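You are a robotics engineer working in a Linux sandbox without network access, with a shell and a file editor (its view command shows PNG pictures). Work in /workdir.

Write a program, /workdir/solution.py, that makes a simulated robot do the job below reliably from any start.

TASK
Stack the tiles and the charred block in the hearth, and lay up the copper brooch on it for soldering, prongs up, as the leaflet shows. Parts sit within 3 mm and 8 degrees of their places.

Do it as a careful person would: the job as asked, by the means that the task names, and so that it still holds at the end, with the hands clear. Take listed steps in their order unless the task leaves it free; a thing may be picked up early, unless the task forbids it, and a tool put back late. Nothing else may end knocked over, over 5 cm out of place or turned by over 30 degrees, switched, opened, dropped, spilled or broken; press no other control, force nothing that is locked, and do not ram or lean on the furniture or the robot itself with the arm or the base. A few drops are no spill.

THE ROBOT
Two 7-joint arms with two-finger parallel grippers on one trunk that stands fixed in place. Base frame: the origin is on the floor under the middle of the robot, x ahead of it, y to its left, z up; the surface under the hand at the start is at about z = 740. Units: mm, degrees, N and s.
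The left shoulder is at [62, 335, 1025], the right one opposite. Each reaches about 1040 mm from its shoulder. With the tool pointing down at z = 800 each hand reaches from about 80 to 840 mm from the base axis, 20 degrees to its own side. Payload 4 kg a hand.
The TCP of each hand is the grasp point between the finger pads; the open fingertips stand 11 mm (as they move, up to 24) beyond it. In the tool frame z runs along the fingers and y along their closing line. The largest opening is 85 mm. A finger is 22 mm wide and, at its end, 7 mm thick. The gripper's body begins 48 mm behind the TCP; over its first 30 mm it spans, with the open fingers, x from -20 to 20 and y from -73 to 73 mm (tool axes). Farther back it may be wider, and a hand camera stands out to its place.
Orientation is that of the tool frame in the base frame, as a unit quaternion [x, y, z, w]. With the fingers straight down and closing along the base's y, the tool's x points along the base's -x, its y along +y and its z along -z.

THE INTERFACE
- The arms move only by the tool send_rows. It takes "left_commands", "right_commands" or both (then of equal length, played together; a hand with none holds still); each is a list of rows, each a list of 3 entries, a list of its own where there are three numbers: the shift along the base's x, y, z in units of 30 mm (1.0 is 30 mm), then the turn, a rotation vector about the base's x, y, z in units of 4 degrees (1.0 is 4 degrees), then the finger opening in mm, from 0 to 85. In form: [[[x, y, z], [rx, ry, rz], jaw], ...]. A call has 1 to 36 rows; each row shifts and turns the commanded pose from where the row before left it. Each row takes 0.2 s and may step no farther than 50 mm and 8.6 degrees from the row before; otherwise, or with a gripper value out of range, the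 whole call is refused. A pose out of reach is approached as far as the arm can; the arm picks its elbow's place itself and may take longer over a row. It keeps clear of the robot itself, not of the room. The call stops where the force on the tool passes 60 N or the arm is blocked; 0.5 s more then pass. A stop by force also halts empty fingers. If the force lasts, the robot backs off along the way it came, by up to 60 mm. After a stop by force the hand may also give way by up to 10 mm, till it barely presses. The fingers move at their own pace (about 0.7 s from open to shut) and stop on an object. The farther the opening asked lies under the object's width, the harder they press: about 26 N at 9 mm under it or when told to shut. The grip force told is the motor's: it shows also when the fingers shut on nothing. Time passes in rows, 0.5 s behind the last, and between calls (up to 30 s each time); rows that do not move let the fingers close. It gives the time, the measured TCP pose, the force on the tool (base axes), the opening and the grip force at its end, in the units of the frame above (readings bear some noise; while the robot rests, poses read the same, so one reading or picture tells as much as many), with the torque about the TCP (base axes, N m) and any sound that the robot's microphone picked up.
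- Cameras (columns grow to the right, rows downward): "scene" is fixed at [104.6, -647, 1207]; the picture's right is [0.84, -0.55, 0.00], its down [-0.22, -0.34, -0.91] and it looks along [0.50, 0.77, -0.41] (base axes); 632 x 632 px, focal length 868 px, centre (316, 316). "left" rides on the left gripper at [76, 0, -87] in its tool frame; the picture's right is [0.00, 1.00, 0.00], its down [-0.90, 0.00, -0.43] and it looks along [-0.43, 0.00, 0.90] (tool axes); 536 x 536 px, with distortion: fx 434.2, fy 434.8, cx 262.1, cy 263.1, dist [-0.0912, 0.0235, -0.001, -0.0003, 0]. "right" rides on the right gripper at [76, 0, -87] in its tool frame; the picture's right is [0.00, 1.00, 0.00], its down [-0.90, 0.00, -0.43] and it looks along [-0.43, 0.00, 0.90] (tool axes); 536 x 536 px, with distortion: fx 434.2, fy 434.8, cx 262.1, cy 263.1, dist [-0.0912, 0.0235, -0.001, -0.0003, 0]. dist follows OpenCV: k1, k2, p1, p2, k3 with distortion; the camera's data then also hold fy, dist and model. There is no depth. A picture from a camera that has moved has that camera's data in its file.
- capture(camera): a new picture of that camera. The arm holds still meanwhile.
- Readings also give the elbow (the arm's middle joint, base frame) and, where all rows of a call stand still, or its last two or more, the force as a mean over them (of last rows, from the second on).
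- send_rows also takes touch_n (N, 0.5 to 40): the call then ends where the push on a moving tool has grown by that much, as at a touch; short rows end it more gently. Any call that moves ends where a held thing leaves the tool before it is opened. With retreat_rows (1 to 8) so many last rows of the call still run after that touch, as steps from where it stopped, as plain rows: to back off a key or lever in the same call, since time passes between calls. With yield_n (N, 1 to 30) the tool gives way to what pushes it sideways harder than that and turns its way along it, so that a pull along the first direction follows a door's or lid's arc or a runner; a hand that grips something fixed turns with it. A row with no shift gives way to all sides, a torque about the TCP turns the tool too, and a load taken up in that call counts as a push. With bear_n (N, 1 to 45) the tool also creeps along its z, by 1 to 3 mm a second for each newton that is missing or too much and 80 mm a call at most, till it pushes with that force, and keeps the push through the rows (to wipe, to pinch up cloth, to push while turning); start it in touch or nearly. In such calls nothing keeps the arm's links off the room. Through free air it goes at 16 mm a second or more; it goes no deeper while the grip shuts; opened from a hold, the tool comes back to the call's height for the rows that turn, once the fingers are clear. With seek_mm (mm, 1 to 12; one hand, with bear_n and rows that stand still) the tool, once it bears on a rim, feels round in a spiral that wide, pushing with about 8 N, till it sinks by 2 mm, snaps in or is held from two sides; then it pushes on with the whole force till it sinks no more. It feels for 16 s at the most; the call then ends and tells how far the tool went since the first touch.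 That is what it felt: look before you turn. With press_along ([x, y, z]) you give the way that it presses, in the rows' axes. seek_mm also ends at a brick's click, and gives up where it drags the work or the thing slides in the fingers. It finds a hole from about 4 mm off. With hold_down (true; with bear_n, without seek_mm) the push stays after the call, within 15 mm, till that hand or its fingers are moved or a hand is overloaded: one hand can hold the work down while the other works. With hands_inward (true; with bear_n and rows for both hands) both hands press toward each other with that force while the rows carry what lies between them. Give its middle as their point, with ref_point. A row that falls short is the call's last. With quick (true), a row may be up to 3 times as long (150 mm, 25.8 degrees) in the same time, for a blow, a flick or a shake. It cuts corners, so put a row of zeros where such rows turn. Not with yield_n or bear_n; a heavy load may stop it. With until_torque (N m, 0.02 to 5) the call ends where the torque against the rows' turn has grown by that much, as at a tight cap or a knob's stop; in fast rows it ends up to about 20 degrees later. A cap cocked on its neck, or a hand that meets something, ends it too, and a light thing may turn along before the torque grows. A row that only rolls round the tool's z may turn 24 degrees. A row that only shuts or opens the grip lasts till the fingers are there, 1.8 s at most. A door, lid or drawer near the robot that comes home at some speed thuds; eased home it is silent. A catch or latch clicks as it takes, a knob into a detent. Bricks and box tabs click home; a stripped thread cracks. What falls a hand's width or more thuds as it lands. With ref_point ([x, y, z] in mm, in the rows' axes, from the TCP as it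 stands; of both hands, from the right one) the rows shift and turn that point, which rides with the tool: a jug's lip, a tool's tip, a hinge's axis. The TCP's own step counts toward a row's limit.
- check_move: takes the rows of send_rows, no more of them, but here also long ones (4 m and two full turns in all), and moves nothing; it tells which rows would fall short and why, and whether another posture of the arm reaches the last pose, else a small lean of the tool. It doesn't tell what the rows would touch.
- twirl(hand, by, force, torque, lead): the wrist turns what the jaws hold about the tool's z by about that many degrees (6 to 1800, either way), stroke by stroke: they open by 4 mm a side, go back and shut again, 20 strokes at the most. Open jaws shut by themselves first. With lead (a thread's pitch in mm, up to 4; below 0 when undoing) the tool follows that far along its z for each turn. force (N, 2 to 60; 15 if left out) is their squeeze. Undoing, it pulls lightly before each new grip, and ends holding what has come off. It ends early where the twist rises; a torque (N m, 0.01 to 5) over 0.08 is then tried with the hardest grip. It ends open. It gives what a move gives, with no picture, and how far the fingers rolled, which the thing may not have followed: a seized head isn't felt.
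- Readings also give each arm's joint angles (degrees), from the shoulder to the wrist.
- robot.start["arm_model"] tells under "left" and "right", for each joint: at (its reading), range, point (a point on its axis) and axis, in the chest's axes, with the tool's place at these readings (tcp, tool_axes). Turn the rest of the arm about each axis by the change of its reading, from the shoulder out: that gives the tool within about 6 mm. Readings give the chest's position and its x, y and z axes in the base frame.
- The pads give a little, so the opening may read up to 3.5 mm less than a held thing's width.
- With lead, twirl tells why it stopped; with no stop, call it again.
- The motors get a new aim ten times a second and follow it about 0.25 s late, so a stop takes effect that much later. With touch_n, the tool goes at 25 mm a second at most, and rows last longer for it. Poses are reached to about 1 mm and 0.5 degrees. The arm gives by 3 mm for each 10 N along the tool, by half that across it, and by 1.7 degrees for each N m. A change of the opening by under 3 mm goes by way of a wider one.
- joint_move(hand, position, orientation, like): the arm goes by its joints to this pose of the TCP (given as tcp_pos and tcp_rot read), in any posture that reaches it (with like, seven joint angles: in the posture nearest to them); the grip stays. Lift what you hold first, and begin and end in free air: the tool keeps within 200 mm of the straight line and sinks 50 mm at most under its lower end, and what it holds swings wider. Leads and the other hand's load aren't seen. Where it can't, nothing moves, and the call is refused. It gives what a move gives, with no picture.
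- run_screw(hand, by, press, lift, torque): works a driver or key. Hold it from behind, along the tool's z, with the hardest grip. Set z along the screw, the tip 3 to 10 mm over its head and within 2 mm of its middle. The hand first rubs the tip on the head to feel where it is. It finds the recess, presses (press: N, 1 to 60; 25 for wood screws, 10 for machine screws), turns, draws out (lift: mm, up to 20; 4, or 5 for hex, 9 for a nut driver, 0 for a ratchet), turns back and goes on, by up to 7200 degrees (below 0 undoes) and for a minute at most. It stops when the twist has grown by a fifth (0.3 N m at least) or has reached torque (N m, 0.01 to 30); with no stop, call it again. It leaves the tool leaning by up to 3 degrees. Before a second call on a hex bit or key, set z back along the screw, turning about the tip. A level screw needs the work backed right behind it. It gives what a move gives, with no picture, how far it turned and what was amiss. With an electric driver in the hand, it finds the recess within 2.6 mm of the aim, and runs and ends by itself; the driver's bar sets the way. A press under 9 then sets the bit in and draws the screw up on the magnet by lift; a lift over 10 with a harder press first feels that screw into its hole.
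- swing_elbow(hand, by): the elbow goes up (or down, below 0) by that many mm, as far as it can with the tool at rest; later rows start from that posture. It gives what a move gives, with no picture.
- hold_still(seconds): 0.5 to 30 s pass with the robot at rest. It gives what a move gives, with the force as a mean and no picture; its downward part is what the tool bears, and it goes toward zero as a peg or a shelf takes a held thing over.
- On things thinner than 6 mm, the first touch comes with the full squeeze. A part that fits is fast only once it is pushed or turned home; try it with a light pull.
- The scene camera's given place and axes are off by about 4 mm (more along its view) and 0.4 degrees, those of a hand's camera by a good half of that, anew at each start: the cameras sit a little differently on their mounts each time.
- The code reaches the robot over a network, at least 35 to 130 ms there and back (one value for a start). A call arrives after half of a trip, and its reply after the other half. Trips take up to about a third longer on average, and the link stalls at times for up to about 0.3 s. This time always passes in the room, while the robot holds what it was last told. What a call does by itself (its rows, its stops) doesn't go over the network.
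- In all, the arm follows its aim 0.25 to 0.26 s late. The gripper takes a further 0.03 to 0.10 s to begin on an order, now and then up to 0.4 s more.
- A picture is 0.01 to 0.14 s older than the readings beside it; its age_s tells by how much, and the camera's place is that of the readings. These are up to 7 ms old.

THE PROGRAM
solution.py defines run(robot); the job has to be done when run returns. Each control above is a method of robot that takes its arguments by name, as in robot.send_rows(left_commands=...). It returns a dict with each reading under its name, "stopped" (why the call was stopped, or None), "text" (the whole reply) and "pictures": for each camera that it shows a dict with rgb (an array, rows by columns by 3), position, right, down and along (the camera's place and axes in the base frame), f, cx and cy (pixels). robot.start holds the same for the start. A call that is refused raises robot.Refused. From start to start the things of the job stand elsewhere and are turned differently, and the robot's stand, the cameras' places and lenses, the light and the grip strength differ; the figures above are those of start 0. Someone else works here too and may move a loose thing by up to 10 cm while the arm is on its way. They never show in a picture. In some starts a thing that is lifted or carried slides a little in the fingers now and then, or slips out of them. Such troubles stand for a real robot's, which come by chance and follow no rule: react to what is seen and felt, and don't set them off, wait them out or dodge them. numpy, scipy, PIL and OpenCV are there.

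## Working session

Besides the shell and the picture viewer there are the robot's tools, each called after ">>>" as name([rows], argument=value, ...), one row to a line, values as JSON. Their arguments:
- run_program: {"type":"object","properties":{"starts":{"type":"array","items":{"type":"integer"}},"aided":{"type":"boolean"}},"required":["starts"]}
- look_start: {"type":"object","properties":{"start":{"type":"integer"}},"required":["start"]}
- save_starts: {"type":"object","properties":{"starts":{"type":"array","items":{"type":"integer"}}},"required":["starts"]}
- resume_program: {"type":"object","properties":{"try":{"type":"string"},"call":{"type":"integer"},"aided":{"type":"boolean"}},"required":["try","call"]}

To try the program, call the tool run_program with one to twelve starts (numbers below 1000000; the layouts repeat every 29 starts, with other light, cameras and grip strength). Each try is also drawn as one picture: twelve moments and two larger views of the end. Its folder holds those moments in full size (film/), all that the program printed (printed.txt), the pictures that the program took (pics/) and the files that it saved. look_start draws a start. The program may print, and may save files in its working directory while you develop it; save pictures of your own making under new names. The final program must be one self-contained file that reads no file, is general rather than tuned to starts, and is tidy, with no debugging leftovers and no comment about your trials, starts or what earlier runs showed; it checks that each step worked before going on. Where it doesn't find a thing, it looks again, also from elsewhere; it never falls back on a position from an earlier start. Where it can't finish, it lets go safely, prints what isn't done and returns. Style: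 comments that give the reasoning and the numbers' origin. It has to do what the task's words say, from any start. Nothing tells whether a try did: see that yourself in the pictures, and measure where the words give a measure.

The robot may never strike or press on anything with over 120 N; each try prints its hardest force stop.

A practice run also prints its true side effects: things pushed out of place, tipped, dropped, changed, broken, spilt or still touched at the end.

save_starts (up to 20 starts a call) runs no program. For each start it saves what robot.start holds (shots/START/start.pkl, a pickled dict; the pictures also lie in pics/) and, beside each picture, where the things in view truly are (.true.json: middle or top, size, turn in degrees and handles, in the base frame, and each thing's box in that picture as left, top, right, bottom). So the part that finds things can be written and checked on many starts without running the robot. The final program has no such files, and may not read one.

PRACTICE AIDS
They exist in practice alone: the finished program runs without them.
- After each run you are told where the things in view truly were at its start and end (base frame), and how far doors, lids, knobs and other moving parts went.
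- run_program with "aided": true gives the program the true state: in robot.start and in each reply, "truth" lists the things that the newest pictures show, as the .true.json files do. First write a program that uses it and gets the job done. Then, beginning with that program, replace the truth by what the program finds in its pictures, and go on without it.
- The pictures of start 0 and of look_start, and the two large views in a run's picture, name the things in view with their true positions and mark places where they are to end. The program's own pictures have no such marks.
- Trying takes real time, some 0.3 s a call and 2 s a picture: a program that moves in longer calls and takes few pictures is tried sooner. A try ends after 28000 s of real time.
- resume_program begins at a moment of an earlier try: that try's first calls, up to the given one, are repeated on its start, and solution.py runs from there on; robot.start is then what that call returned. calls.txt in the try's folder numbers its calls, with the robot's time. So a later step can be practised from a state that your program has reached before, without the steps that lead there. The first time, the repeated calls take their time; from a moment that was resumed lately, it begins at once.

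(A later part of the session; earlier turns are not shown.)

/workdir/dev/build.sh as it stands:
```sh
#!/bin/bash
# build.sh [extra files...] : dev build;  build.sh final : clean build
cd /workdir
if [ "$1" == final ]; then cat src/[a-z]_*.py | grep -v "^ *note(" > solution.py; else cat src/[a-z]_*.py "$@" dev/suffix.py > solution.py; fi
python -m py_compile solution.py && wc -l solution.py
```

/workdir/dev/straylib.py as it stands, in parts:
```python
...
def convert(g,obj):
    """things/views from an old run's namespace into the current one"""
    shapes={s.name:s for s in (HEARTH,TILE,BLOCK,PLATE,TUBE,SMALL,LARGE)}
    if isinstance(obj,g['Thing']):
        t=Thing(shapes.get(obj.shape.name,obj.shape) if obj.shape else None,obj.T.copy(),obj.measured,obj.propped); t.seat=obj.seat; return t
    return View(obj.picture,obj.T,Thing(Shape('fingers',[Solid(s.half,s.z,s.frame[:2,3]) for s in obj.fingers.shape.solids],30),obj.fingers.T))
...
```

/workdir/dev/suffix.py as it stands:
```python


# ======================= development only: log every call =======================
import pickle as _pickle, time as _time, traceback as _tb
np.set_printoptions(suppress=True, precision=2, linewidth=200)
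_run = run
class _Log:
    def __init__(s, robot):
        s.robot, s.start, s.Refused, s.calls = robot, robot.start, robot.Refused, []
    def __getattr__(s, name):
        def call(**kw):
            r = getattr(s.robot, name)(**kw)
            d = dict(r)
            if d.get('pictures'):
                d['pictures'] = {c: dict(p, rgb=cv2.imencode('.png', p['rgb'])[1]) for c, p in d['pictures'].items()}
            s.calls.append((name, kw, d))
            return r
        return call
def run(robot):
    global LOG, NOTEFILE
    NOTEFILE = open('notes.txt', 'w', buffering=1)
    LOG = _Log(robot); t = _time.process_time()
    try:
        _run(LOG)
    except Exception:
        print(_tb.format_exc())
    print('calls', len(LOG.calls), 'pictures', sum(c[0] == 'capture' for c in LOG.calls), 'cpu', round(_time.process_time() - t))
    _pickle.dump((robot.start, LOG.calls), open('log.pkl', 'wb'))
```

>>> run_program(starts=[150,153,157,163])

```text
start 150: the program ran to its end; ended at 695 s after 364 calls; force stops 0; side effects: none; picture: runs/030_start150/film.png
truly, at the start (base frame, mm): clay hearth tile middle [653.0, 193.0, 747.0], turned -12.0 degrees; clay hearth tile middle [553.0, 280.0, 747.0], turned 29.0 degrees; pinned charred block middle [724.0, 346.0, 755.0], turned 128.0 degrees; brooch back plate middle [850.0, -291.0, 745.0], turned -161.0 degrees; round tube setting middle [802.0, 11.0, 747.0], turned -18.0 degrees; small prong setting middle [555.0, 126.0, 749.0], turned -136.0 degrees; round tube setting middle [577.0, -312.0, 747.0], turned 57.0 degrees; small prong setting middle [627.0, -169.0, 749.0], turned 73.0 degrees; round tube setting middle [513.0, -46.0, 747.0], turned -4.0 degrees; small prong setting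 middle [553.0, 25.0, 749.0], turned 115.0 degrees; round tube setting middle [460.0, -175.0, 747.0], turned -16.0 degrees; small prong setting middle [591.0, -273.0, 749.0], turned -129.0 degrees; large prong setting middle [658.0, -275.0, 753.0], turned -35.0 degrees; link plate middle [570.0, -394.0, 744.0], turned -96.0 degrees; link plate middle [655.0, -385.0, 744.0], turned -85.0 degrees; long pendant plate middle [612.0, -484.0, 745.0], turned -86.0 degrees
truly, at the end (base frame, mm): clay hearth tile middle [660.0, 54.0, 751.0], turned -90.0 degrees; clay hearth tile middle [660.0, -14.0, 751.0], turned -90.0 degrees; pinned charred block middle [659.0, 20.0, 774.0], turned -90.0 degrees; brooch back plate middle [658.0, 19.0, 788.0], turned 90.0 degrees; round tube setting middle [802.0, 11.0, 747.0], turned -18.0 degrees; small prong setting middle [555.0, 126.0, 749.0], turned -136.0 degrees; round tube setting middle [577.0, -312.0, 747.0], turned 57.0 degrees; small prong setting middle [627.0, -169.0, 749.0], turned 73.0 degrees; round tube setting middle [513.0, -46.0, 747.0], turned -4.0 degrees; small prong setting middle [553.0, 25.0, 749.0], turned 115.0 degrees; round tube setting middle [460.0, -175.0, 747.0], turned -16.0 degrees; small prong setting middle [591.0, -273.0, 749.0], turned -129.0 degrees; large prong setting middle [658.0, -275.0, 753.0], turned -35.0 degrees; brooch leaflet middle [941.0, 21.0, 873.0], turned -88.0 degrees; link plate middle [655.0, -385.0, 744.0], turned -85.0 degrees; link plate middle [570.0, -394.0, 744.0], turned -96.0 degrees
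Looking again, since test drop.
Looking again, since test drop.
Looking again, since test drop.
Looking again, since test drop.
calls 364 pictures 120 cpu 296

start 153: the program ran to its end; ended at 835 s after 392 calls; force stops 0; side effects: none; picture: runs/030_start153/film.png
truly, at the start (base frame, mm): clay hearth tile middle [470.0, 187.0, 747.0], turned 108.0 degrees; clay hearth tile middle [636.0, 416.0, 747.0], turned 109.0 degrees; pinned charred block middle [776.0, 398.0, 755.0], turned -73.0 degrees; brooch back plate middle [698.0, -183.0, 745.0], turned 168.0 degrees; round tube setting middle [588.0, 238.0, 747.0], turned -164.0 degrees; small prong setting middle [677.0, -30.0, 749.0], turned 43.0 degrees; round tube setting middle [512.0, -34.0, 747.0], turned -167.0 degrees; small prong setting middle [703.0, 248.0, 749.0], turned 155.0 degrees; round tube setting middle [737.0, -282.0, 747.0], turned 57.0 degrees; small prong setting middle [567.0, 156.0, 749.0], turned -36.0 degrees; round tube setting middle [786.0, 69.0, 747.0], turned -31.0 degrees; small prong setting middle [632.0, -69.0, 749.0], turned -106.0 degrees; large prong setting middle [478.0, 1.0, 753.0], turned 7.0 degrees; link plate middle [570.0, -295.0, 744.0], turned -96.0 degrees; link plate middle [655.0, -286.0, 744.0], turned -85.0 degrees
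truly, at the end (base frame, mm): clay hearth tile middle [659.0, 87.0, 751.0], turned -90.0 degrees; clay hearth tile middle [660.0, 153.0, 751.0], turned 90.0 degrees; pinned charred block middle [660.0, 120.0, 774.0], turned -90.0 degrees; brooch back plate middle [660.0, 120.0, 788.0], turned -90.0 degrees; round tube setting middle [588.0, 238.0, 747.0], turned -164.0 degrees; small prong setting middle [677.0, -30.0, 749.0], turned 43.0 degrees; round tube setting middle [512.0, -34.0, 747.0], turned -167.0 degrees; small prong setting middle [707.0, 268.0, 749.0], turned 97.0 degrees; round tube setting middle [737.0, -282.0, 747.0], turned 57.0 degrees; small prong setting middle [567.0, 156.0, 749.0], turned -35.0 degrees; round tube setting middle [786.0, 69.0, 747.0], turned -31.0 degrees; small prong setting middle [632.0, -69.0, 749.0], turned -106.0 degrees; large prong setting middle [478.0, 1.0, 753.0], turned 7.0 degrees; brooch leaflet middle [915.0, 83.0, 873.0], turned -89.0 degrees; link plate middle [570.0, -295.0, 744.0], turned -96.0 degrees; long pendant plate middle [612.0, -384.0, 745.0], turned -86.0 degrees
Looking again, since test drop.
Looking again, since test drop.
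Looking again, since test drop.
Looking again, since test drop.
calls 392 pictures 126 cpu 322

start 157: the program ran to its end; ended at 719 s after 362 calls; force stops 0; side effects: none; picture: runs/030_start157/film.png
truly, at the start (base frame, mm): clay hearth tile middle [408.0, 66.0, 747.0], turned 144.0 degrees; clay hearth tile middle [443.0, 274.0, 747.0], turned -34.0 degrees; pinned charred block middle [664.0, 287.0, 755.0], turned 110.0 degrees; brooch back plate middle [726.0, -91.0, 745.0], turned -77.0 degrees; round tube setting middle [478.0, -266.0, 747.0], turned -116.0 degrees; small prong setting middle [712.0, 77.0, 749.0], turned 106.0 degrees; round tube setting middle [634.0, -320.0, 747.0], turned -57.0 degrees; small prong setting middle [518.0, -76.0, 749.0], turned -108.0 degrees; round tube setting middle [721.0, -198.0, 747.0], turned 121.0 degrees; small prong setting middle [486.0, -144.0, 749.0], turned -68.0 degrees; round tube setting middle [444.0, -186.0, 747.0], turned 110.0 degrees; small prong setting middle [597.0, -125.0, 749.0], turned -131.0 degrees; large prong setting middle [539.0, -143.0, 753.0], turned -171.0 degrees; link plate middle [520.0, -394.0, 744.0], turned -96.0 degrees; link plate middle [605.0, -385.0, 744.0], turned -85.0 degrees; long pendant plate middle [562.0, -484.0, 745.0], turned -86.0 degrees
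truly, at the end (base frame, mm): clay hearth tile middle [610.0, -13.0, 751.0], turned 91.0 degrees; clay hearth tile middle [610.0, 53.0, 751.0], turned -90.0 degrees; pinned charred block middle [610.0, 20.0, 774.0], turned 90.0 degrees; brooch back plate middle [610.0, 20.0, 788.0], turned -90.0 degrees; round tube setting middle [478.0, -266.0, 747.0], turned -116.0 degrees; small prong setting middle [712.0, 77.0, 749.0], turned 106.0 degrees; round tube setting middle [634.0, -320.0, 747.0], turned -57.0 degrees; small prong setting middle [518.0, -76.0, 749.0], turned -108.0 degrees; round tube setting middle [721.0, -198.0, 747.0], turned 121.0 degrees; small prong setting middle [486.0, -144.0, 749.0], turned -68.0 degrees; round tube setting middle [444.0, -186.0, 747.0], turned 110.0 degrees; small prong setting middle [597.0, -125.0, 749.0], turned -131.0 degrees; large prong setting middle [539.0, -143.0, 753.0], turned -171.0 degrees; brooch leaflet middle [887.0, 20.0, 873.0], turned -90.0 degrees
Looking again, since test drop.
Looking again, since test drop.
Looking again, since test drop.
Looking again, since test drop.
calls 362 pictures 121 cpu 305

start 163: the program ran to its end; ended at 767 s after 401 calls; force stops 0; side effects: none; picture: runs/030_start163/film.png
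truly, at the start (base frame, mm): clay hearth tile middle [599.0, 560.0, 747.0], turned -5.0 degrees; clay hearth tile middle [443.0, 268.0, 747.0], turned 35.0 degrees; pinned charred block middle [661.0, 378.0, 755.0], turned 49.0 degrees; brooch back plate middle [875.0, -66.0, 745.0], turned 174.0 degrees; round tube setting middle [665.0, -22.0, 747.0], turned 70.0 degrees; small prong setting middle [501.0, 44.0, 749.0], turned -66.0 degrees; round tube setting middle [547.0, -10.0, 747.0], turned -119.0 degrees; small prong setting middle [738.0, -201.0, 749.0], turned -30.0 degrees; round tube setting middle [439.0, -201.0, 747.0], turned -54.0 degrees; small prong setting middle [737.0, 88.0, 749.0], turned 39.0 degrees; round tube setting middle [384.0, -86.0, 747.0], turned 7.0 degrees; small prong setting middle [589.0, -80.0, 749.0], turned -63.0 degrees; large prong setting middle [628.0, -70.0, 753.0], turned -132.0 degrees; link plate middle [520.0, -245.0, 744.0], turned -96.0 degrees; link plate middle [605.0, -236.0, 744.0], turned -85.0 degrees; long pendant plate middle [562.0, -334.0, 745.0], turned -86.0 degrees
truly, at the end (base frame, mm): clay hearth tile middle [610.0, 138.0, 751.0], turned 90.0 degrees; clay hearth tile middle [609.0, 203.0, 751.0], turned 90.0 degrees; pinned charred block middle [611.0, 169.0, 774.0], turned 90.0 degrees; brooch back plate middle [610.0, 169.0, 788.0], turned -90.0 degrees; round tube setting middle [665.0, -22.0, 747.0], turned 70.0 degrees; small prong setting middle [501.0, 44.0, 749.0], turned -66.0 degrees; round tube setting middle [547.0, -10.0, 747.0], turned -119.0 degrees; small prong setting middle [738.0, -201.0, 749.0], turned -30.0 degrees; round tube setting middle [439.0, -201.0, 747.0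], turned -54.0 degrees; small prong setting middle [737.0, 88.0, 749.0], turned 39.0 degrees; round tube setting middle [384.0, -86.0, 747.0], turned 7.0 degrees; small prong setting middle [589.0, -80.0, 749.0], turned -63.0 degrees; large prong setting middle [628.0, -70.0, 753.0], turned -132.0 degrees; brooch leaflet middle [874.0, 223.0, 873.0], turned -93.0 degrees; long pendant plate middle [562.0, -334.0, 745.0], turned -86.0 degrees; link plate middle [520.0, -245.0, 744.0], turned -96.0 degrees
Looking again, since test drop.
Looking again, since test drop.
Looking again, since test drop.
Looking again, since test drop.
calls 401 pictures 130 cpu 261
```

```bash
cd /workdir && cat dev/dropA.py; dev/build.sh final; echo "long lines: $(awk 'length>100' solution.py | wc -l)"; grep -nE "note\(|TEST|DROP|pickle|open\(|imwrite|truth|debug|TODO" solution.py; grep -nEi "#.*\b(start [0-9]|trial|runs?|tried|earlier run)\b" solution.py; python - <<'E'
import ast,re
src=open('/workdir/solution.py').read(); t=ast.parse(src)
names=[n.name for n in ast.walk(t) if isinstance(n,(ast.FunctionDef,ast.ClassDef))]+[x.id for n in t.body if isinstance(n,ast.Assign) for g in n.targets for x in ast.walk(g) if isinstance(x,ast.Name)]
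print('unused:',[n for n in names if len(re.findall(r'\b'+n+r'\b',src))<2])
for f in ast.walk(t):
    if isinstance(f,ast.FunctionDef):
        st={x.id for x in ast.walk(f) if isinstance(x,ast.Name) and isinstance(x.ctx,ast.Store)}; ld={x.id for x in ast.walk(f) if isinstance(x,ast.Name) and isinstance(x.ctx,ast.Load)}
        if st-ld-{'_'}: print('unused local',f.name,st-ld-{'_'})
E
md5sum solution.py; cp solution.py dev/solution_031.py
```

```text
DROP.update(shapes=('ti', 'pi', 'bl', 'ba'), reach=(0, 90), table=0.0)
del STEPS[4:]
1675 solution.py
long lines: 0
834:LEAFLET_MARGIN = 14  # the chart draws a leaflet this much too wide: room to be tried by touch
unused: []
f93b2c8e79a2fe93c039cb38d6956947  solution.py
```

>>> run_program(starts=[213,214,215,216,217,218,219,220,221,222])

```text
start 213: the program ran to its end; ended at 698 s after 429 calls; force stops 0; side effects: none; picture: runs/031_start213/film.png
truly, at the start (base frame, mm): clay hearth tile middle [444.0, -21.0, 747.0], turned 156.0 degrees; clay hearth tile middle [409.0, 122.0, 747.0], turned 31.0 degrees; pinned charred block middle [604.0, 163.0, 755.0], turned -26.0 degrees; brooch back plate middle [682.0, -196.0, 745.0], turned -18.0 degrees; round tube setting middle [742.0, -121.0, 747.0], turned -104.0 degrees; small prong setting middle [711.0, 98.0, 749.0], turned -172.0 degrees; round tube setting middle [729.0, 37.0, 747.0], turned 9.0 degrees; small prong setting middle [534.0, -236.0, 749.0], turned 152.0 degrees; round tube setting middle [543.0, -364.0, 747.0], turned 4.0 degrees; small prong setting middle [584.0, -184.0, 749.0], turned -64.0 degrees; round tube setting middle [602.0, -241.0, 747.0], turned 129.0 degrees; small prong setting middle [748.0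, -337.0, 749.0], turned 34.0 degrees; large prong setting middle [725.0, -47.0, 753.0], turned 28.0 degrees; link plate middle [520.0, -445.0, 744.0], turned -96.0 degrees; link plate middle [605.0, -436.0, 744.0], turned -85.0 degrees; long pendant plate middle [562.0, -534.0, 745.0], turned -86.0 degrees
truly, at the end (base frame, mm): clay hearth tile middle [610.0, 4.0, 751.0], turned 90.0 degrees; clay hearth tile middle [610.0, -63.0, 751.0], turned 90.0 degrees; pinned charred block middle [610.0, -30.0, 774.0], turned -90.0 degrees; brooch back plate middle [609.0, -30.0, 788.0], turned -90.0 degrees; round tube setting middle [621.0, -59.0, 792.0], turned 143.0 degrees; small prong setting middle [638.0, -41.0, 793.0], turned 158.0 degrees; round tube setting middle [638.0, -17.0, 792.0], turned -59.0 degrees; small prong setting middle [597.0, -58.0, 793.0], turned -111.0 degrees; round tube setting middle [597.0, -1.0, 792.0], turned -109.0 degrees; small prong setting middle [581.0, -18.0, 793.0], turned -22.0 degrees; round tube setting middle [580.0, -42.0, 792.0], turned 106.0 degrees; small prong setting middle [621.0, -1.0, 793.0], turned 67.0 degrees; large prong setting middle [609.0, -30.0, 798.0], turned -90.0 degrees; brooch leaflet middle [891.0, -15.0, 873.0], turned -89.0 degrees; link plate middle [520.0, -445.0, 744.0], turned -96.0 degrees; long pendant plate middle [562.0, -534.0, 745.0], turned -86.0 degrees
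Looking again, since no small prong setting was found within reach.

start 214: the program ran to its end; ended at 604 s after 371 calls; force stops 0; side effects: none; picture: runs/031_start214/film.png
truly, at the start (base frame, mm): clay hearth tile middle [406.0, -23.0, 747.0], turned 106.0 degrees; clay hearth tile middle [587.0, 166.0, 747.0], turned 14.0 degrees; pinned charred block middle [712.0, 245.0, 755.0], turned -82.0 degrees; brooch back plate middle [625.0, -220.0, 745.0], turned -175.0 degrees; round tube setting middle [422.0, -293.0, 747.0], turned 38.0 degrees; small prong setting middle [527.0, -194.0, 749.0], turned -135.0 degrees; round tube setting middle [710.0, -106.0, 747.0], turned 135.0 degrees; small prong setting middle [440.0, -233.0, 749.0], turned 146.0 degrees; round tube setting middle [686.0, -345.0, 747.0], turned -162.0 degrees; small prong setting middle [542.0, -337.0, 749.0], turned -80.0 degrees; round tube setting middle [498.0, -242.0, 747.0], turned -66.0 degrees; small prong setting middle [821.0, -278.0, 749.0], turned 109.0 degrees; large prong setting middle [727.0, 16.0, 753.0], turned 81.0 degrees; link plate middle [520.0, -445.0, 744.0], turned -96.0 degrees; link plate middle [605.0, -436.0, 744.0], turned -85.0 degrees; long pendant plate middle [562.0, -534.0, 745.0], turned -86.0 degrees
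truly, at the end (base frame, mm): clay hearth tile middle [610.0, -63.0, 751.0], turned 90.0 degrees; clay hearth tile middle [610.0, 3.0, 751.0], turned 90.0 degrees; pinned charred block middle [611.0, -30.0, 774.0], turned -90.0 degrees; brooch back plate middle [611.0, -29.0, 788.0], turned -90.0 degrees; round tube setting middle [600.0, -1.0, 792.0], turned 106.0 degrees; small prong setting middle [583.0, -17.0, 793.0], turned -112.0 degrees; round tube setting middle [640.0, -17.0, 792.0], turned 112.0 degrees; small prong setting middle [600.0, -57.0, 793.0], turned -112.0 degrees; round tube setting middle [623.0, -58.0, 792.0], turned 130.0 degrees; small prong setting middle [623.0, 0.0, 793.0], turned -23.0 degrees; round tube setting middle [583.0, -41.0, 792.0], turned -103.0 degrees; small prong setting middle [640.0, -41.0, 793.0], turned 157.0 degrees; large prong setting middle [612.0, -29.0, 798.0], turned 90.0 degrees; brooch leaflet middle [882.0, 31.0, 873.0], turned -92.0 degrees; link plate middle [605.0, -436.0, 744.0], turned -85.0 degrees; link plate middle [520.0, -445.0, 744.0], turned -96.0 degrees

start 215: the program ran to its end; ended at 754 s after 491 calls; force stops 0; side effects: none; picture: runs/031_start215/film.png
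truly, at the start (base frame, mm): clay hearth tile middle [408.0, 66.0, 747.0], turned 144.0 degrees; clay hearth tile middle [443.0, 274.0, 747.0], turned -34.0 degrees; pinned charred block middle [664.0, 287.0, 755.0], turned 110.0 degrees; brooch back plate middle [726.0, -91.0, 745.0], turned -77.0 degrees; round tube setting middle [478.0, -266.0, 747.0], turned -116.0 degrees; small prong setting middle [712.0, 77.0, 749.0], turned 106.0 degrees; round tube setting middle [634.0, -320.0, 747.0], turned -57.0 degrees; small prong setting middle [518.0, -76.0, 749.0], turned -108.0 degrees; round tube setting middle [721.0, -198.0, 747.0], turned 121.0 degrees; small prong setting middle [486.0, -144.0, 749.0], turned -68.0 degrees; round tube setting middle [444.0, -186.0, 747.0], turned 110.0 degrees; small prong setting middle [597.0, -125.0, 749.0], turned -131.0 degrees; large prong setting middle [539.0, -143.0, 753.0], turned -171.0 degrees; link plate middle [520.0, -395.0, 744.0], turned -96.0 degrees; link plate middle [605.0, -386.0, 744.0], turned -85.0 degrees; long pendant plate middle [562.0, -484.0, 745.0], turned -86.0 degrees
truly, at the end (base frame, mm): clay hearth tile middle [610.0, 52.0, 751.0], turned 90.0 degrees; clay hearth tile middle [610.0, -13.0, 751.0], turned 91.0 degrees; pinned charred block middle [610.0, 21.0, 774.0], turned 90.0 degrees; brooch back plate middle [610.0, 21.0, 788.0], turned -93.0 degrees; round tube setting middle [621.0, -8.0, 792.0], turned 128.0 degrees; small prong setting middle [582.0, 34.0, 793.0], turned 153.0 degrees; round tube setting middle [600.0, 51.0, 792.0], turned -142.0 degrees; small prong setting middle [638.0, 8.0, 793.0], turned -115.0 degrees; round tube setting middle [639.0, 32.0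, 792.0], turned 81.0 degrees; small prong setting middle [597.0, -7.0, 793.0], turned 64.0 degrees; round tube setting middle [581.0, 11.0, 792.0], turned 71.0 degrees; small prong setting middle [623.0, 49.0, 793.0], turned -26.0 degrees; large prong setting middle [610.0, 21.0, 798.0], turned 177.0 degrees; brooch leaflet middle [887.0, 20.0, 873.0], turned -90.0 degrees; link plate middle [520.0, -395.0, 744.0], turned -96.0 degrees; long pendant plate middle [562.0, -484.0, 745.0], turned -86.0 degrees
Looking again, since the left hand was stopped in row 7 (left hand): the held thing left the tool.
Looking again, since the left hand was stopped in row 8 (left hand): the held thing left the tool.
Looking again, since the back plate has moved in the fingers.

start 216: the program ran to its end; ended at 618 s after 388 calls; force stops 0; side effects: none; picture: runs/031_start216/film.png
truly, at the start (base frame, mm): clay hearth tile middle [590.0, 395.0, 747.0], turned 160.0 degrees; clay hearth tile middle [773.0, 337.0, 747.0], turned -21.0 degrees; pinned charred block middle [761.0, 499.0, 755.0], turned -36.0 degrees; brooch back plate middle [500.0, 169.0, 745.0], turned -180.0 degrees; round tube setting middle [770.0, 104.0, 747.0], turned -63.0 degrees; small prong setting middle [799.0, 248.0, 749.0], turned 162.0 degrees; round tube setting middle [413.0, 23.0, 747.0], turned 129.0 degrees; small prong setting middle [697.0, 321.0, 749.0], turned -34.0 degrees; round tube setting middle [593.0, 38.0, 747.0], turned -95.0 degrees; small prong setting middle [691.0, -26.0, 749.0], turned -68.0 degrees; round tube setting middle [733.0, 46.0, 747.0], turned 176.0 degrees; small prong setting middle [671.0, -106.0, 749.0], turned 66.0 degrees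; large prong setting middle [623.0, -136.0, 753.0], turned 3.0 degrees; link plate middle [570.0, -244.0, 744.0], turned -96.0 degrees; link plate middle [655.0, -235.0, 744.0], turned -85.0 degrees
truly, at the end (base frame, mm): clay hearth tile middle [660.0, 138.0, 751.0], turned -90.0 degrees; clay hearth tile middle [659.0, 203.0, 751.0], turned -90.0 degrees; pinned charred block middle [660.0, 171.0, 774.0], turned -90.0 degrees; brooch back plate middle [659.0, 170.0, 788.0], turned 89.0 degrees; round tube setting middle [671.0, 141.0, 792.0], turned -177.0 degrees; small prong setting middle [688.0, 157.0, 793.0], turned 66.0 degrees; round tube setting middle [688.0, 181.0, 792.0], turned -133.0 degrees; small prong setting middle [631.0, 182.0, 793.0], turned -24.0 degrees; round tube setting middle [631.0, 158.0, 792.0], turned -28.0 degrees; small prong setting middle [672.0, 198.0, 793.0], turned 67.0 degrees; round tube setting middle [648.0, 199.0, 792.0], turned 167.0 degrees; small prong setting middle [647.0, 141.0, 793.0], turned 65.0 degrees; large prong setting middle [660.0, 169.0, 798.0], turned -1.0 degrees; brooch leaflet middle [937.0, 170.0, 873.0], turned -90.0 degrees; long pendant plate middle [612.0, -334.0, 745.0], turned -86.0 degrees; link plate middle [570.0, -244.0, 744.0], turned -96.0 degrees

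start 217: the program ran to its end; ended at 692 s after 443 calls; force stops 0; side effects: none; picture: runs/031_start217/film.png
truly, at the start (base frame, mm): clay hearth tile middle [554.0, 175.0, 747.0], turned -78.0 degrees; clay hearth tile middle [614.0, 313.0, 747.0], turned 25.0 degrees; pinned charred block middle [755.0, 241.0, 755.0], turned -78.0 degrees; brooch back plate middle [739.0, -180.0, 745.0], turned 30.0 degrees; round tube setting middle [578.0, -153.0, 747.0], turned 167.0 degrees; small prong setting middle [651.0, 210.0, 749.0], turned 129.0 degrees; round tube setting middle [569.0, 40.0, 747.0], turned -90.0 degrees; small prong setting middle [480.0, 22.0, 749.0], turned -103.0 degrees; round tube setting middle [571.0, -96.0, 747.0], turned 54.0 degrees; small prong setting middle [528.0, -298.0, 749.0], turned 161.0 degrees; round tube setting middle [786.0, 2.0, 747.0], turned 47.0 degrees; small prong setting middle [696.0, -103.0, 749.0], turned -39.0 degrees; large prong setting middle [615.0, -133.0, 753.0], turned 104.0 degrees; link plate middle [570.0, -395.0, 744.0], turned -96.0 degrees; link plate middle [655.0, -386.0, 744.0], turned -85.0 degrees; long pendant plate middle [612.0, -484.0, 745.0], turned -86.0 degrees
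truly, at the end (base frame, mm): clay hearth tile middle [660.0, 52.0, 751.0], turned -90.0 degrees; clay hearth tile middle [661.0, -13.0, 751.0], turned 90.0 degrees; pinned charred block middle [661.0, 20.0, 774.0], turned -90.0 degrees; brooch back plate middle [661.0, 20.0, 788.0], turned 87.0 degrees; round tube setting middle [690.0, 30.0, 792.0], turned -67.0 degrees; small prong setting middle [689.0, 7.0, 793.0], turned 155.0 degrees; round tube setting middle [632.0, 9.0, 792.0], turned -130.0 degrees; small prong setting middle [633.0, 33.0, 793.0], turned 156.0 degrees; round tube setting middle [651.0, 49.0, 792.0], turned -30.0 degrees; small prong setting middle [674.0, 48.0, 793.0], turned 65.0 degrees; round tube setting middle [672.0, -10.0, 792.0], turned 7.0 degrees; small prong setting middle [648.0, -8.0, 793.0], turned -26.0 degrees; large prong setting middle [661.0, 20.0, 798.0], turned 87.0 degrees; brooch leaflet middle [934.0, 87.0, 873.0], turned -88.0 degrees; link plate middle [655.0, -386.0, 744.0], turned -85.0 degrees; link plate middle [570.0, -395.0, 744.0], turned -96.0 degrees

start 218: the program ran to its end; ended at 711 s after 458 calls; force stops 0; side effects: none; picture: runs/031_start218/film.png
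truly, at the start (base frame, mm): clay hearth tile middle [464.0, 270.0, 747.0], turned -167.0 degrees; clay hearth tile middle [697.0, 410.0, 747.0], turned -145.0 degrees; pinned charred block middle [754.0, 244.0, 755.0], turned -86.0 degrees; brooch back plate middle [518.0, -196.0, 745.0], turned -19.0 degrees; round tube setting middle [533.0, -51.0, 747.0], turned -109.0 degrees; small prong setting middle [738.0, -70.0, 749.0], turned 0.0 degrees; round tube setting middle [514.0, 113.0, 747.0], turned 28.0 degrees; small prong setting middle [706.0, -91.0, 749.0], turned 163.0 degrees; round tube setting middle [724.0, -132.0, 747.0], turned -4.0 degrees; small prong setting middle [694.0, -177.0, 749.0], turned 84.0 degrees; round tube setting middle [671.0, -135.0, 747.0], turned -115.0 degrees; small prong setting middle [766.0, -156.0, 749.0], turned -41.0 degrees; large prong setting middle [597.0, -223.0, 753.0], turned -90.0 degrees; link plate middle [570.0, -344.0, 744.0], turned -96.0 degrees; link plate middle [655.0, -335.0, 744.0], turned -85.0 degrees; long pendant plate middle [612.0, -434.0, 745.0], turned -86.0 degrees
truly, at the end (base frame, mm): clay hearth tile middle [661.0, 103.0, 751.0], turned -90.0 degrees; clay hearth tile middle [659.0, 37.0, 751.0], turned 90.0 degrees; pinned charred block middle [659.0, 71.0, 774.0], turned -90.0 degrees; brooch back plate middle [660.0, 72.0, 788.0], turned 91.0 degrees; round tube setting middle [672.0, 43.0, 792.0], turned 170.0 degrees; small prong setting middle [631.0, 83.0, 793.0], turned 67.0 degrees; round tube setting middle [647.0, 100.0, 792.0], turned 20.0 degrees; small prong setting middle [648.0, 43.0, 793.0], turned 158.0 degrees; round tube setting middle [631.0, 59.0, 792.0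], turned -40.0 degrees; small prong setting middle [688.0, 61.0, 793.0], turned 68.0 degrees; round tube setting middle [689.0, 84.0, 792.0], turned -121.0 degrees; small prong setting middle [671.0, 101.0, 793.0], turned -22.0 degrees; large prong setting middle [660.0, 72.0, 798.0], turned -89.0 degrees; brooch leaflet middle [930.0, 19.0, 873.0], turned -95.0 degrees; link plate middle [655.0, -335.0, 744.0], turned -85.0 degrees; link plate middle [570.0, -344.0, 744.0], turned -96.0 degrees
Looking again, since the tile is no longer where it was.

start 219: the program ran to its end; ended at 805 s after 464 calls; force stops 0; side effects: none; picture: runs/031_start219/film.png
truly, at the start (base frame, mm): clay hearth tile middle [565.0, 332.0, 747.0], turned -24.0 degrees; clay hearth tile middle [371.0, 70.0, 747.0], turned 81.0 degrees; pinned charred block middle [710.0, 264.0, 755.0], turned 94.0 degrees; brooch back plate middle [695.0, -156.0, 745.0], turned 49.0 degrees; round tube setting middle [609.0, -71.0, 747.0], turned -10.0 degrees; small prong setting middle [513.0, 100.0, 749.0], turned 178.0 degrees; round tube setting middle [566.0, -162.0, 747.0], turned 24.0 degrees; small prong setting middle [792.0, -213.0, 749.0], turned 114.0 degrees; round tube setting middle [721.0, -24.0, 747.0], turned 25.0 degrees; small prong setting middle [513.0, -155.0, 749.0], turned -67.0 degrees; round tube setting middle [586.0, -213.0, 747.0], turned -108.0 degrees; small prong setting middle [532.0, -60.0, 749.0], turned 179.0 degrees; large prong setting middle [755.0, 84.0, 753.0], turned 117.0 degrees; link plate middle [520.0, -345.0, 744.0], turned -96.0 degrees; link plate middle [605.0, -336.0, 744.0], turned -85.0 degrees; long pendant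 plate middle [562.0, -434.0, 745.0], turned -86.0 degrees
truly, at the end (base frame, mm): clay hearth tile middle [610.0, 38.0, 751.0], turned 90.0 degrees; clay hearth tile middle [611.0, 103.0, 751.0], turned 90.0 degrees; pinned charred block middle [611.0, 70.0, 774.0], turned 90.0 degrees; brooch back plate middle [611.0, 70.0, 788.0], turned 91.0 degrees; round tube setting middle [624.0, 42.0, 792.0], turned 43.0 degrees; small prong setting middle [600.0, 41.0, 793.0], turned 160.0 degrees; round tube setting middle [599.0, 98.0, 792.0], turned -80.0 degrees; small prong setting middle [641.0, 59.0, 793.0], turned 159.0 degrees; round tube setting middle [583.0, 58.0, 792.0], turned 4.0 degrees; small prong setting middle [582.0, 81.0, 793.0], turned -111.0 degrees; round tube setting middle [639.0, 83.0, 792.0], turned -145.0 degrees; small prong setting middle [623.0, 99.0, 793.0], turned 160.0 degrees; large prong setting middle [611.0, 70.0, 798.0], turned 92.0 degrees; brooch leaflet middle [890.0, 53.0, 873.0], turned -90.0 degrees; link plate middle [520.0, -345.0, 744.0], turned -96.0 degrees; long pendant plate middle [562.0, -434.0, 745.0], turned -86.0 degrees
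Looking again, since the tube setting is no longer where it was.
Looking again, since the small prong setting has moved in the fingers.

start 220: the program ran to its end; ended at 663 s after 407 calls; force stops 0; side effects: none; picture: runs/031_start220/film.png
truly, at the start (base frame, mm): clay hearth tile middle [657.0, 216.0, 747.0], turned -87.0 degrees; clay hearth tile middle [451.0, 245.0, 747.0], turned -117.0 degrees; pinned charred block middle [717.0, 364.0, 755.0], turned -149.0 degrees; brooch back plate middle [717.0, -160.0, 745.0], turned -65.0 degrees; round tube setting middle [573.0, 151.0, 747.0], turned -59.0 degrees; small prong setting middle [602.0, -214.0, 749.0], turned -95.0 degrees; round tube setting middle [794.0, -160.0, 747.0], turned 1.0 degrees; small prong setting middle [522.0, -79.0, 749.0], turned 68.0 degrees; round tube setting middle [387.0, -143.0, 747.0], turned 148.0 degrees; small prong setting middle [845.0, -296.0, 749.0], turned -44.0 degrees; round tube setting middle [545.0, 34.0, 747.0], turned 3.0 degrees; small prong setting middle [519.0, -136.0, 749.0], turned -1.0 degrees; large prong setting middle [700.0, -292.0, 753.0], turned -52.0 degrees; link plate middle [570.0, -395.0, 744.0], turned -96.0 degrees; link plate middle [655.0, -386.0, 744.0], turned -85.0 degrees; long pendant plate middle [612.0, -484.0, 745.0], turned -86.0 degrees
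truly, at the end (base frame, mm): clay hearth tile middle [660.0, 54.0, 751.0], turned -90.0 degrees; clay hearth tile middle [660.0, -13.0, 751.0], turned 90.0 degrees; pinned charred block middle [661.0, 21.0, 774.0], turned -90.0 degrees; brooch back plate middle [661.0, 21.0, 788.0], turned -89.0 degrees; round tube setting middle [649.0, 50.0, 792.0], turned -170.0 degrees; small prong setting middle [650.0, -7.0, 793.0], turned -21.0 degrees; round tube setting middle [674.0, -7.0, 792.0], turned -37.0 degrees; small prong setting middle [633.0, 32.0, 793.0], turned 68.0 degrees; round tube setting middle [690.0, 33.0, 792.0], turned -84.0 degrees; small prong setting middle [673.0, 50.0, 793.0], turned -22.0 degrees; round tube setting middle [633.0, 9.0, 792.0], turned -3.0 degrees; small prong setting middle [690.0, 9.0, 793.0], turned 69.0 degrees; large prong setting middle [662.0, 21.0, 798.0], turned -89.0 degrees; brooch leaflet middle [942.0, 0.0, 873.0], turned -89.0 degrees; link plate middle [655.0, -386.0, 744.0], turned -85.0 degrees; link plate middle [570.0, -395.0, 744.0], turned -96.0 degrees
Looking again, since the left hand was stopped in row 6 (left hand): the held thing left the tool.

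start 221: the program ran to its end; ended at 734 s after 431 calls; force stops 0; side effects: none; picture: runs/031_start221/film.png
truly, at the start (base frame, mm): clay hearth tile middle [599.0, 560.0, 747.0], turned -5.0 degrees; clay hearth tile middle [443.0, 268.0, 747.0], turned 35.0 degrees; pinned charred block middle [661.0, 378.0, 755.0], turned 49.0 degrees; brooch back plate middle [875.0, -66.0, 745.0], turned 174.0 degrees; round tube setting middle [665.0, -22.0, 747.0], turned 70.0 degrees; small prong setting middle [501.0, 44.0, 749.0], turned -66.0 degrees; round tube setting middle [547.0, -10.0, 747.0], turned -119.0 degrees; small prong setting middle [738.0, -201.0, 749.0], turned -30.0 degrees; round tube setting middle [439.0, -201.0, 747.0], turned -54.0 degrees; small prong setting middle [737.0, 88.0, 749.0], turned 39.0 degrees; round tube setting middle [384.0, -86.0, 747.0], turned 7.0 degrees; small prong setting middle [589.0, -80.0, 749.0], turned -63.0 degrees; large prong setting middle [628.0, -70.0, 753.0], turned -132.0 degrees; link plate middle [520.0, -245.0, 744.0], turned -96.0 degrees; link plate middle [605.0, -236.0, 744.0], turned -85.0 degrees; long pendant plate middle [562.0, -334.0, 745.0], turned -86.0 degrees
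truly, at the end (base frame, mm): clay hearth tile middle [610.0, 137.0, 751.0], turned 90.0 degrees; clay hearth tile middle [609.0, 204.0, 751.0], turned 90.0 degrees; pinned charred block middle [610.0, 169.0, 774.0], turned 90.0 degrees; brooch back plate middle [609.0, 168.0, 788.0], turned -88.0 degrees; round tube setting middle [622.0, 140.0, 792.0], turned -41.0 degrees; small prong setting middle [638.0, 157.0, 793.0], turned -21.0 degrees; round tube setting middle [581.0, 156.0, 792.0], turned -33.0 degrees; small prong setting middle [599.0, 139.0, 793.0], turned 159.0 degrees; round tube setting middle [637.0, 181.0, 792.0], turned 75.0 degrees; small prong setting middle [581.0, 179.0, 793.0], turned 69.0 degrees; round tube setting middle [597.0, 197.0, 792.0], turned -134.0 degrees; small prong setting middle [620.0, 198.0, 793.0], turned 69.0 degrees; large prong setting middle [609.0, 169.0, 798.0], turned 92.0 degrees; brooch leaflet middle [874.0, 223.0, 873.0], turned -93.0 degrees; link plate middle [605.0, -236.0, 744.0], turned -85.0 degrees; link plate middle [520.0, -245.0, 744.0], turned -96.0 degrees

start 222: the program ran to its end; ended at 839 s after 505 calls; force stops 0; side effects: none; picture: runs/031_start222/film.png
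truly, at the start (base frame, mm): clay hearth tile middle [840.0, 224.0, 747.0], turned -169.0 degrees; clay hearth tile middle [691.0, 354.0, 747.0], turned 140.0 degrees; pinned charred block middle [622.0, 170.0, 755.0], turned -86.0 degrees; brooch back plate middle [712.0, -217.0, 745.0], turned -153.0 degrees; round tube setting middle [497.0, 83.0, 747.0], turned -70.0 degrees; small prong setting middle [487.0, -9.0, 749.0], turned -2.0 degrees; round tube setting middle [698.0, -60.0, 747.0], turned -132.0 degrees; small prong setting middle [738.0, -379.0, 749.0], turned -4.0 degrees; round tube setting middle [692.0, -349.0, 747.0], turned -1.0 degrees; small prong setting middle [413.0, -238.0, 749.0], turned -178.0 degrees; round tube setting middle [507.0, -113.0, 747.0], turned 169.0 degrees; small prong setting middle [578.0, -276.0, 749.0], turned 104.0 degrees; large prong setting middle [573.0, -241.0, 753.0], turned -110.0 degrees; link plate middle [520.0, -445.0, 744.0], turned -96.0 degrees
truly, at the end (base frame, mm): clay hearth tile middle [610.0, 3.0, 751.0], turned -90.0 degrees; clay hearth tile middle [609.0, -63.0, 751.0], turned 90.0 degrees; pinned charred block middle [610.0, -29.0, 774.0], turned -90.0 degrees; brooch back plate middle [611.0, -29.0, 788.0], turned -90.0 degrees; round tube setting middle [599.0, 0.0, 792.0], turned 163.0 degrees; small prong setting middle [582.0, -17.0, 793.0], turned -113.0 degrees; round tube setting middle [640.0, -17.0, 792.0], turned -155.0 degrees; small prong setting middle [640.0, -40.0, 793.0], turned -23.0 degrees; round tube setting middle [623.0, -57.0, 792.0], turned 51.0 degrees; small prong setting middle [623.0, 0.0, 793.0], turned 157.0 degrees; round tube setting middle [583.0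, -41.0, 792.0], turned -167.0 degrees; small prong setting middle [599.0, -58.0, 793.0], turned 158.0 degrees; large prong setting middle [611.0, -29.0, 798.0], turned -90.0 degrees; brooch leaflet middle [894.0, -74.0, 873.0], turned -89.0 degrees; link plate middle [520.0, -445.0, 744.0], turned -96.0 degrees
Looking again, since the small prong setting has moved in the fingers.
```

```bash
cd /workdir && md5sum solution.py dev/solution_031.py && ls runs | tail -15 && ls runs/031_start215
```

```text
f93b2c8e79a2fe93c039cb38d6956947  solution.py
f93b2c8e79a2fe93c039cb38d6956947  dev/solution_031.py
029_start148
030_start150
030_start153
030_start157
030_start163
031_start213
031_start214
031_start215
031_start216
031_start217
031_start218
031_start219
031_start220
031_start221
031_start222
calls.txt
film
film.png
pics
printed.txt
solution.py
```

View /workdir/runs/031_start215/film.png

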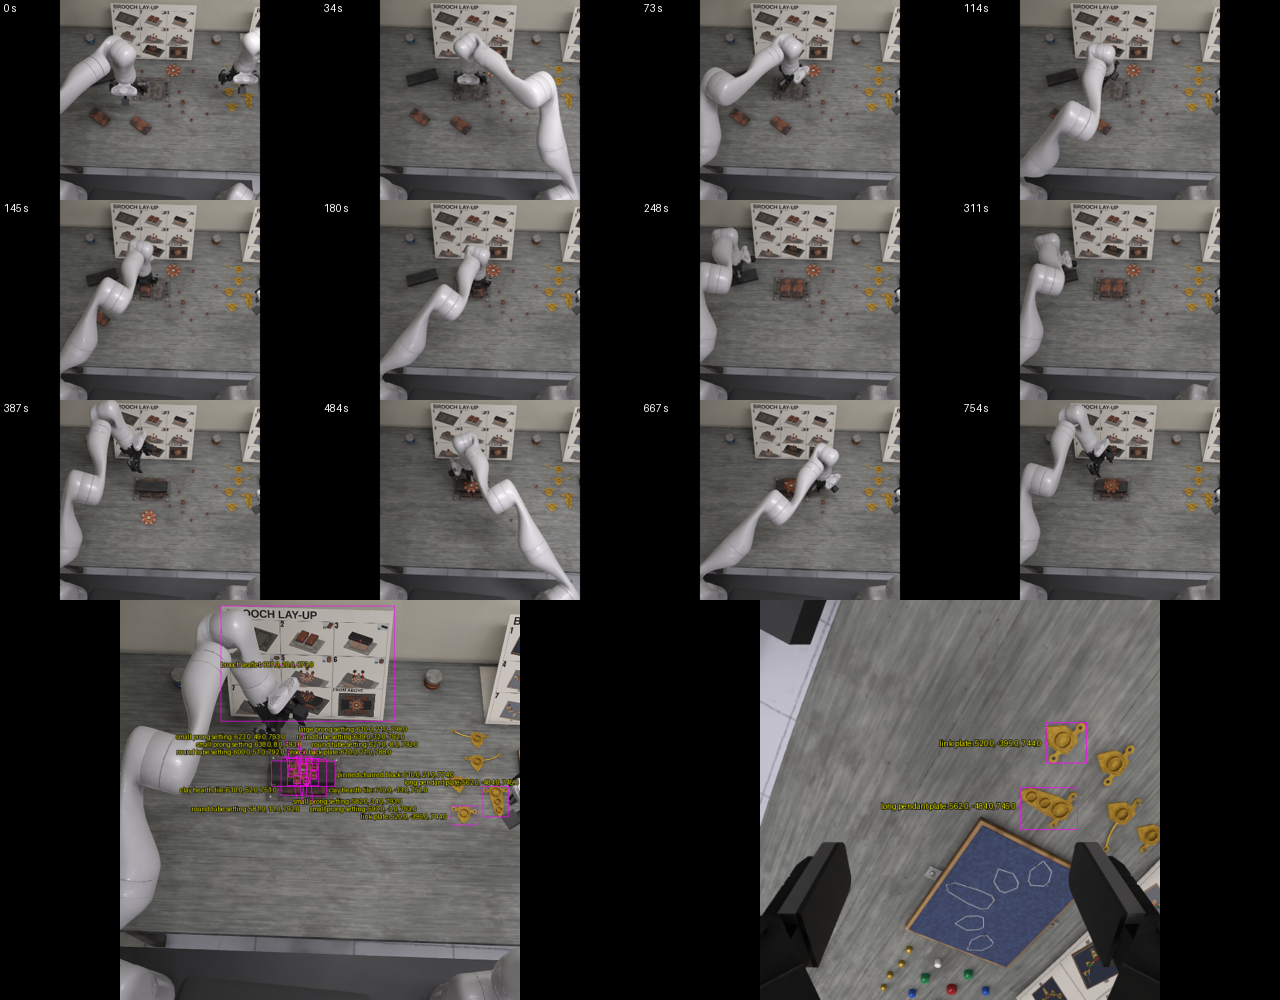

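```bash
cd /workdir && for d in runs/031_start*; do echo "== $d"; cat $d/printed.txt | cut -c1-200; cmp $d/solution.py solution.py; done; ls runs/031_start215/pics | tail -4
```

```text
== runs/031_start213
Looking again, since no small prong setting was found within reach.
== runs/031_start214
== runs/031_start215
Looking again, since the left hand was stopped in row 7 (left hand): the held thing left the tool.
Looking again, since the left hand was stopped in row 8 (left hand): the held thing left the tool.
Looking again, since the back plate has moved in the fingers.
== runs/031_start216
== runs/031_start217
== runs/031_start218
Looking again, since the tile is no longer where it was.
== runs/031_start219
Looking again, since the tube setting is no longer where it was.
Looking again, since the small prong setting has moved in the fingers.
== runs/031_start220
Looking again, since the left hand was stopped in row 6 (left hand): the held thing left the tool.
== runs/031_start221
== runs/031_start222
Looking again, since the small prong setting has moved in the fingers.
535_left.json
535_left.png
537_left.json
537_left.png
```

```bash
cd /workdir && python3 - <<'E'
import glob
from PIL import Image, ImageDraw
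ims=[]
for d in sorted(glob.glob('runs/031_start*')):
    p=sorted(glob.glob(d+'/pics/*.png'), key=lambda s:int(s.split('/')[-1].split('_')[0]))
    p=[q for q in p if 'scene' not in q][-1]
    im=Image.open(p).convert('RGB').resize((400,400))
    ImageDraw.Draw(im).text((4,4),d[-3:]+' '+p.split('/')[-1],fill=(255,255,0))
    ims.append(im)
W=Image.new('RGB',(1600,1200))
for i,im in enumerate(ims): W.paste(im,((i%4)*400,(i//4)*400))
W.save('dev/ends_031.png')
E
```

```text
(no output)
```

View /workdir/dev/ends_031.png

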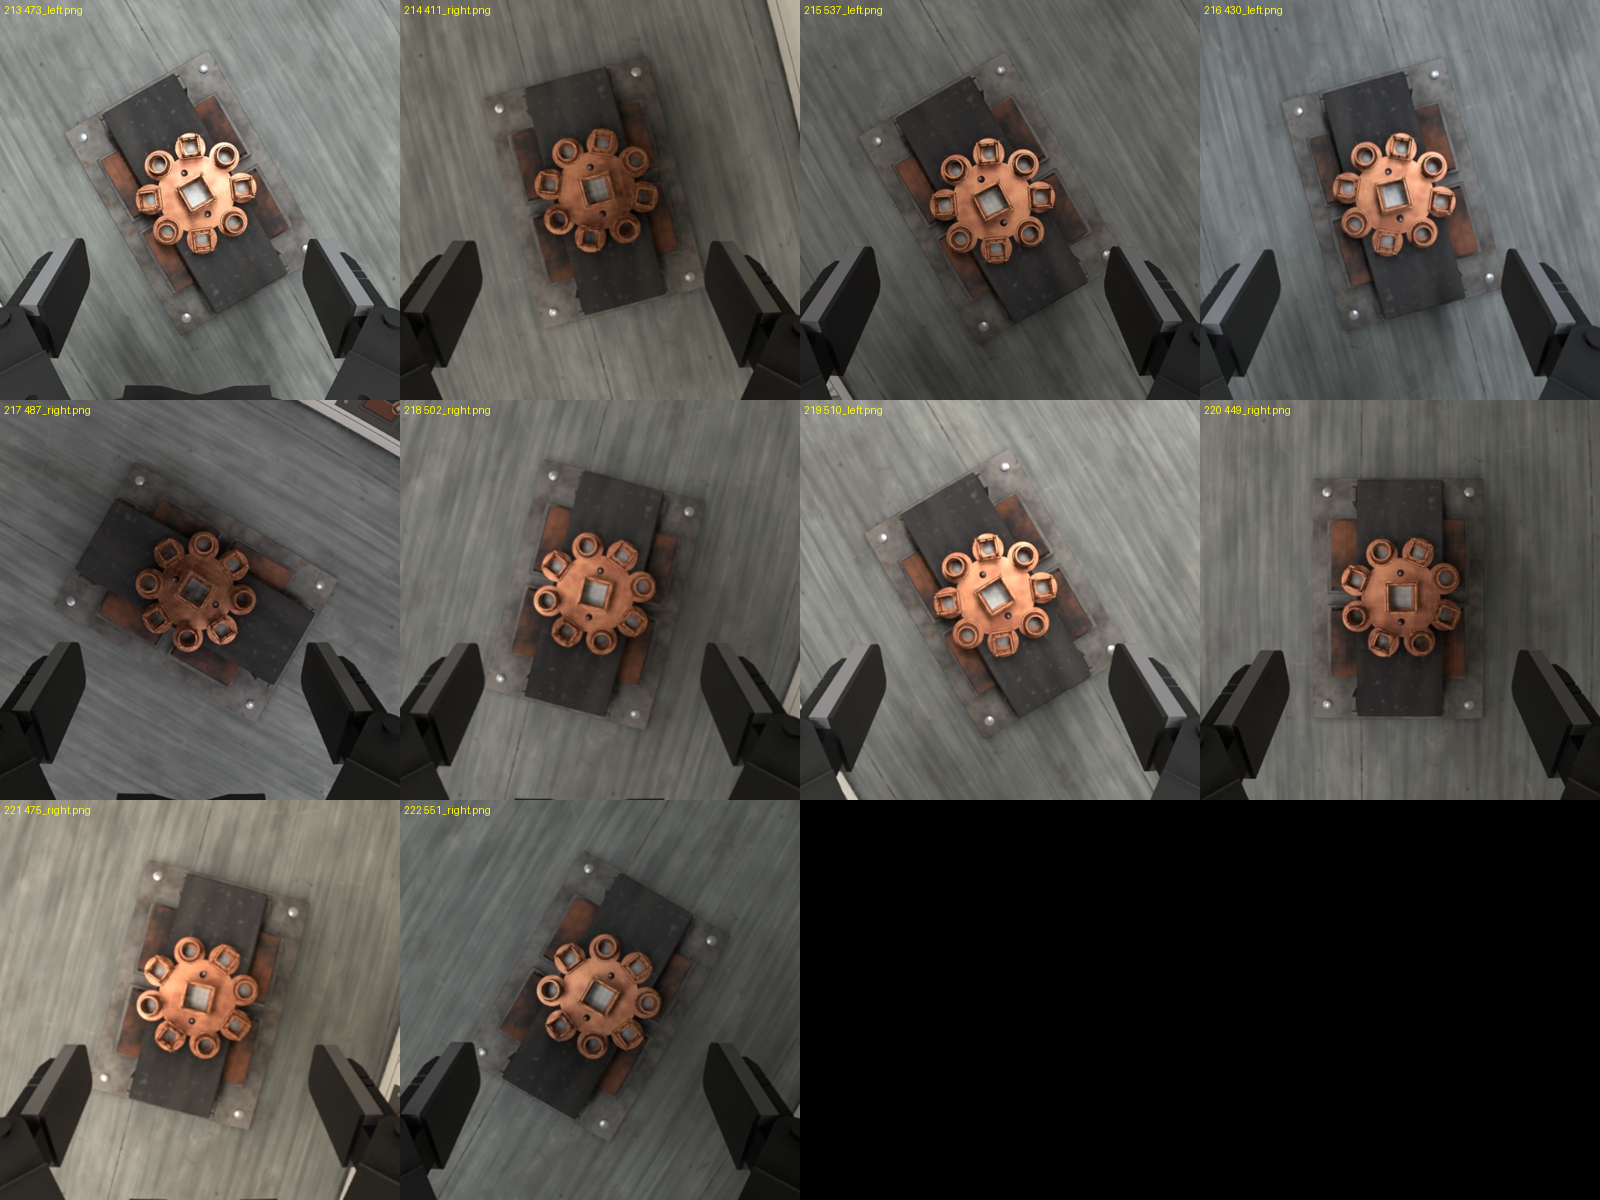

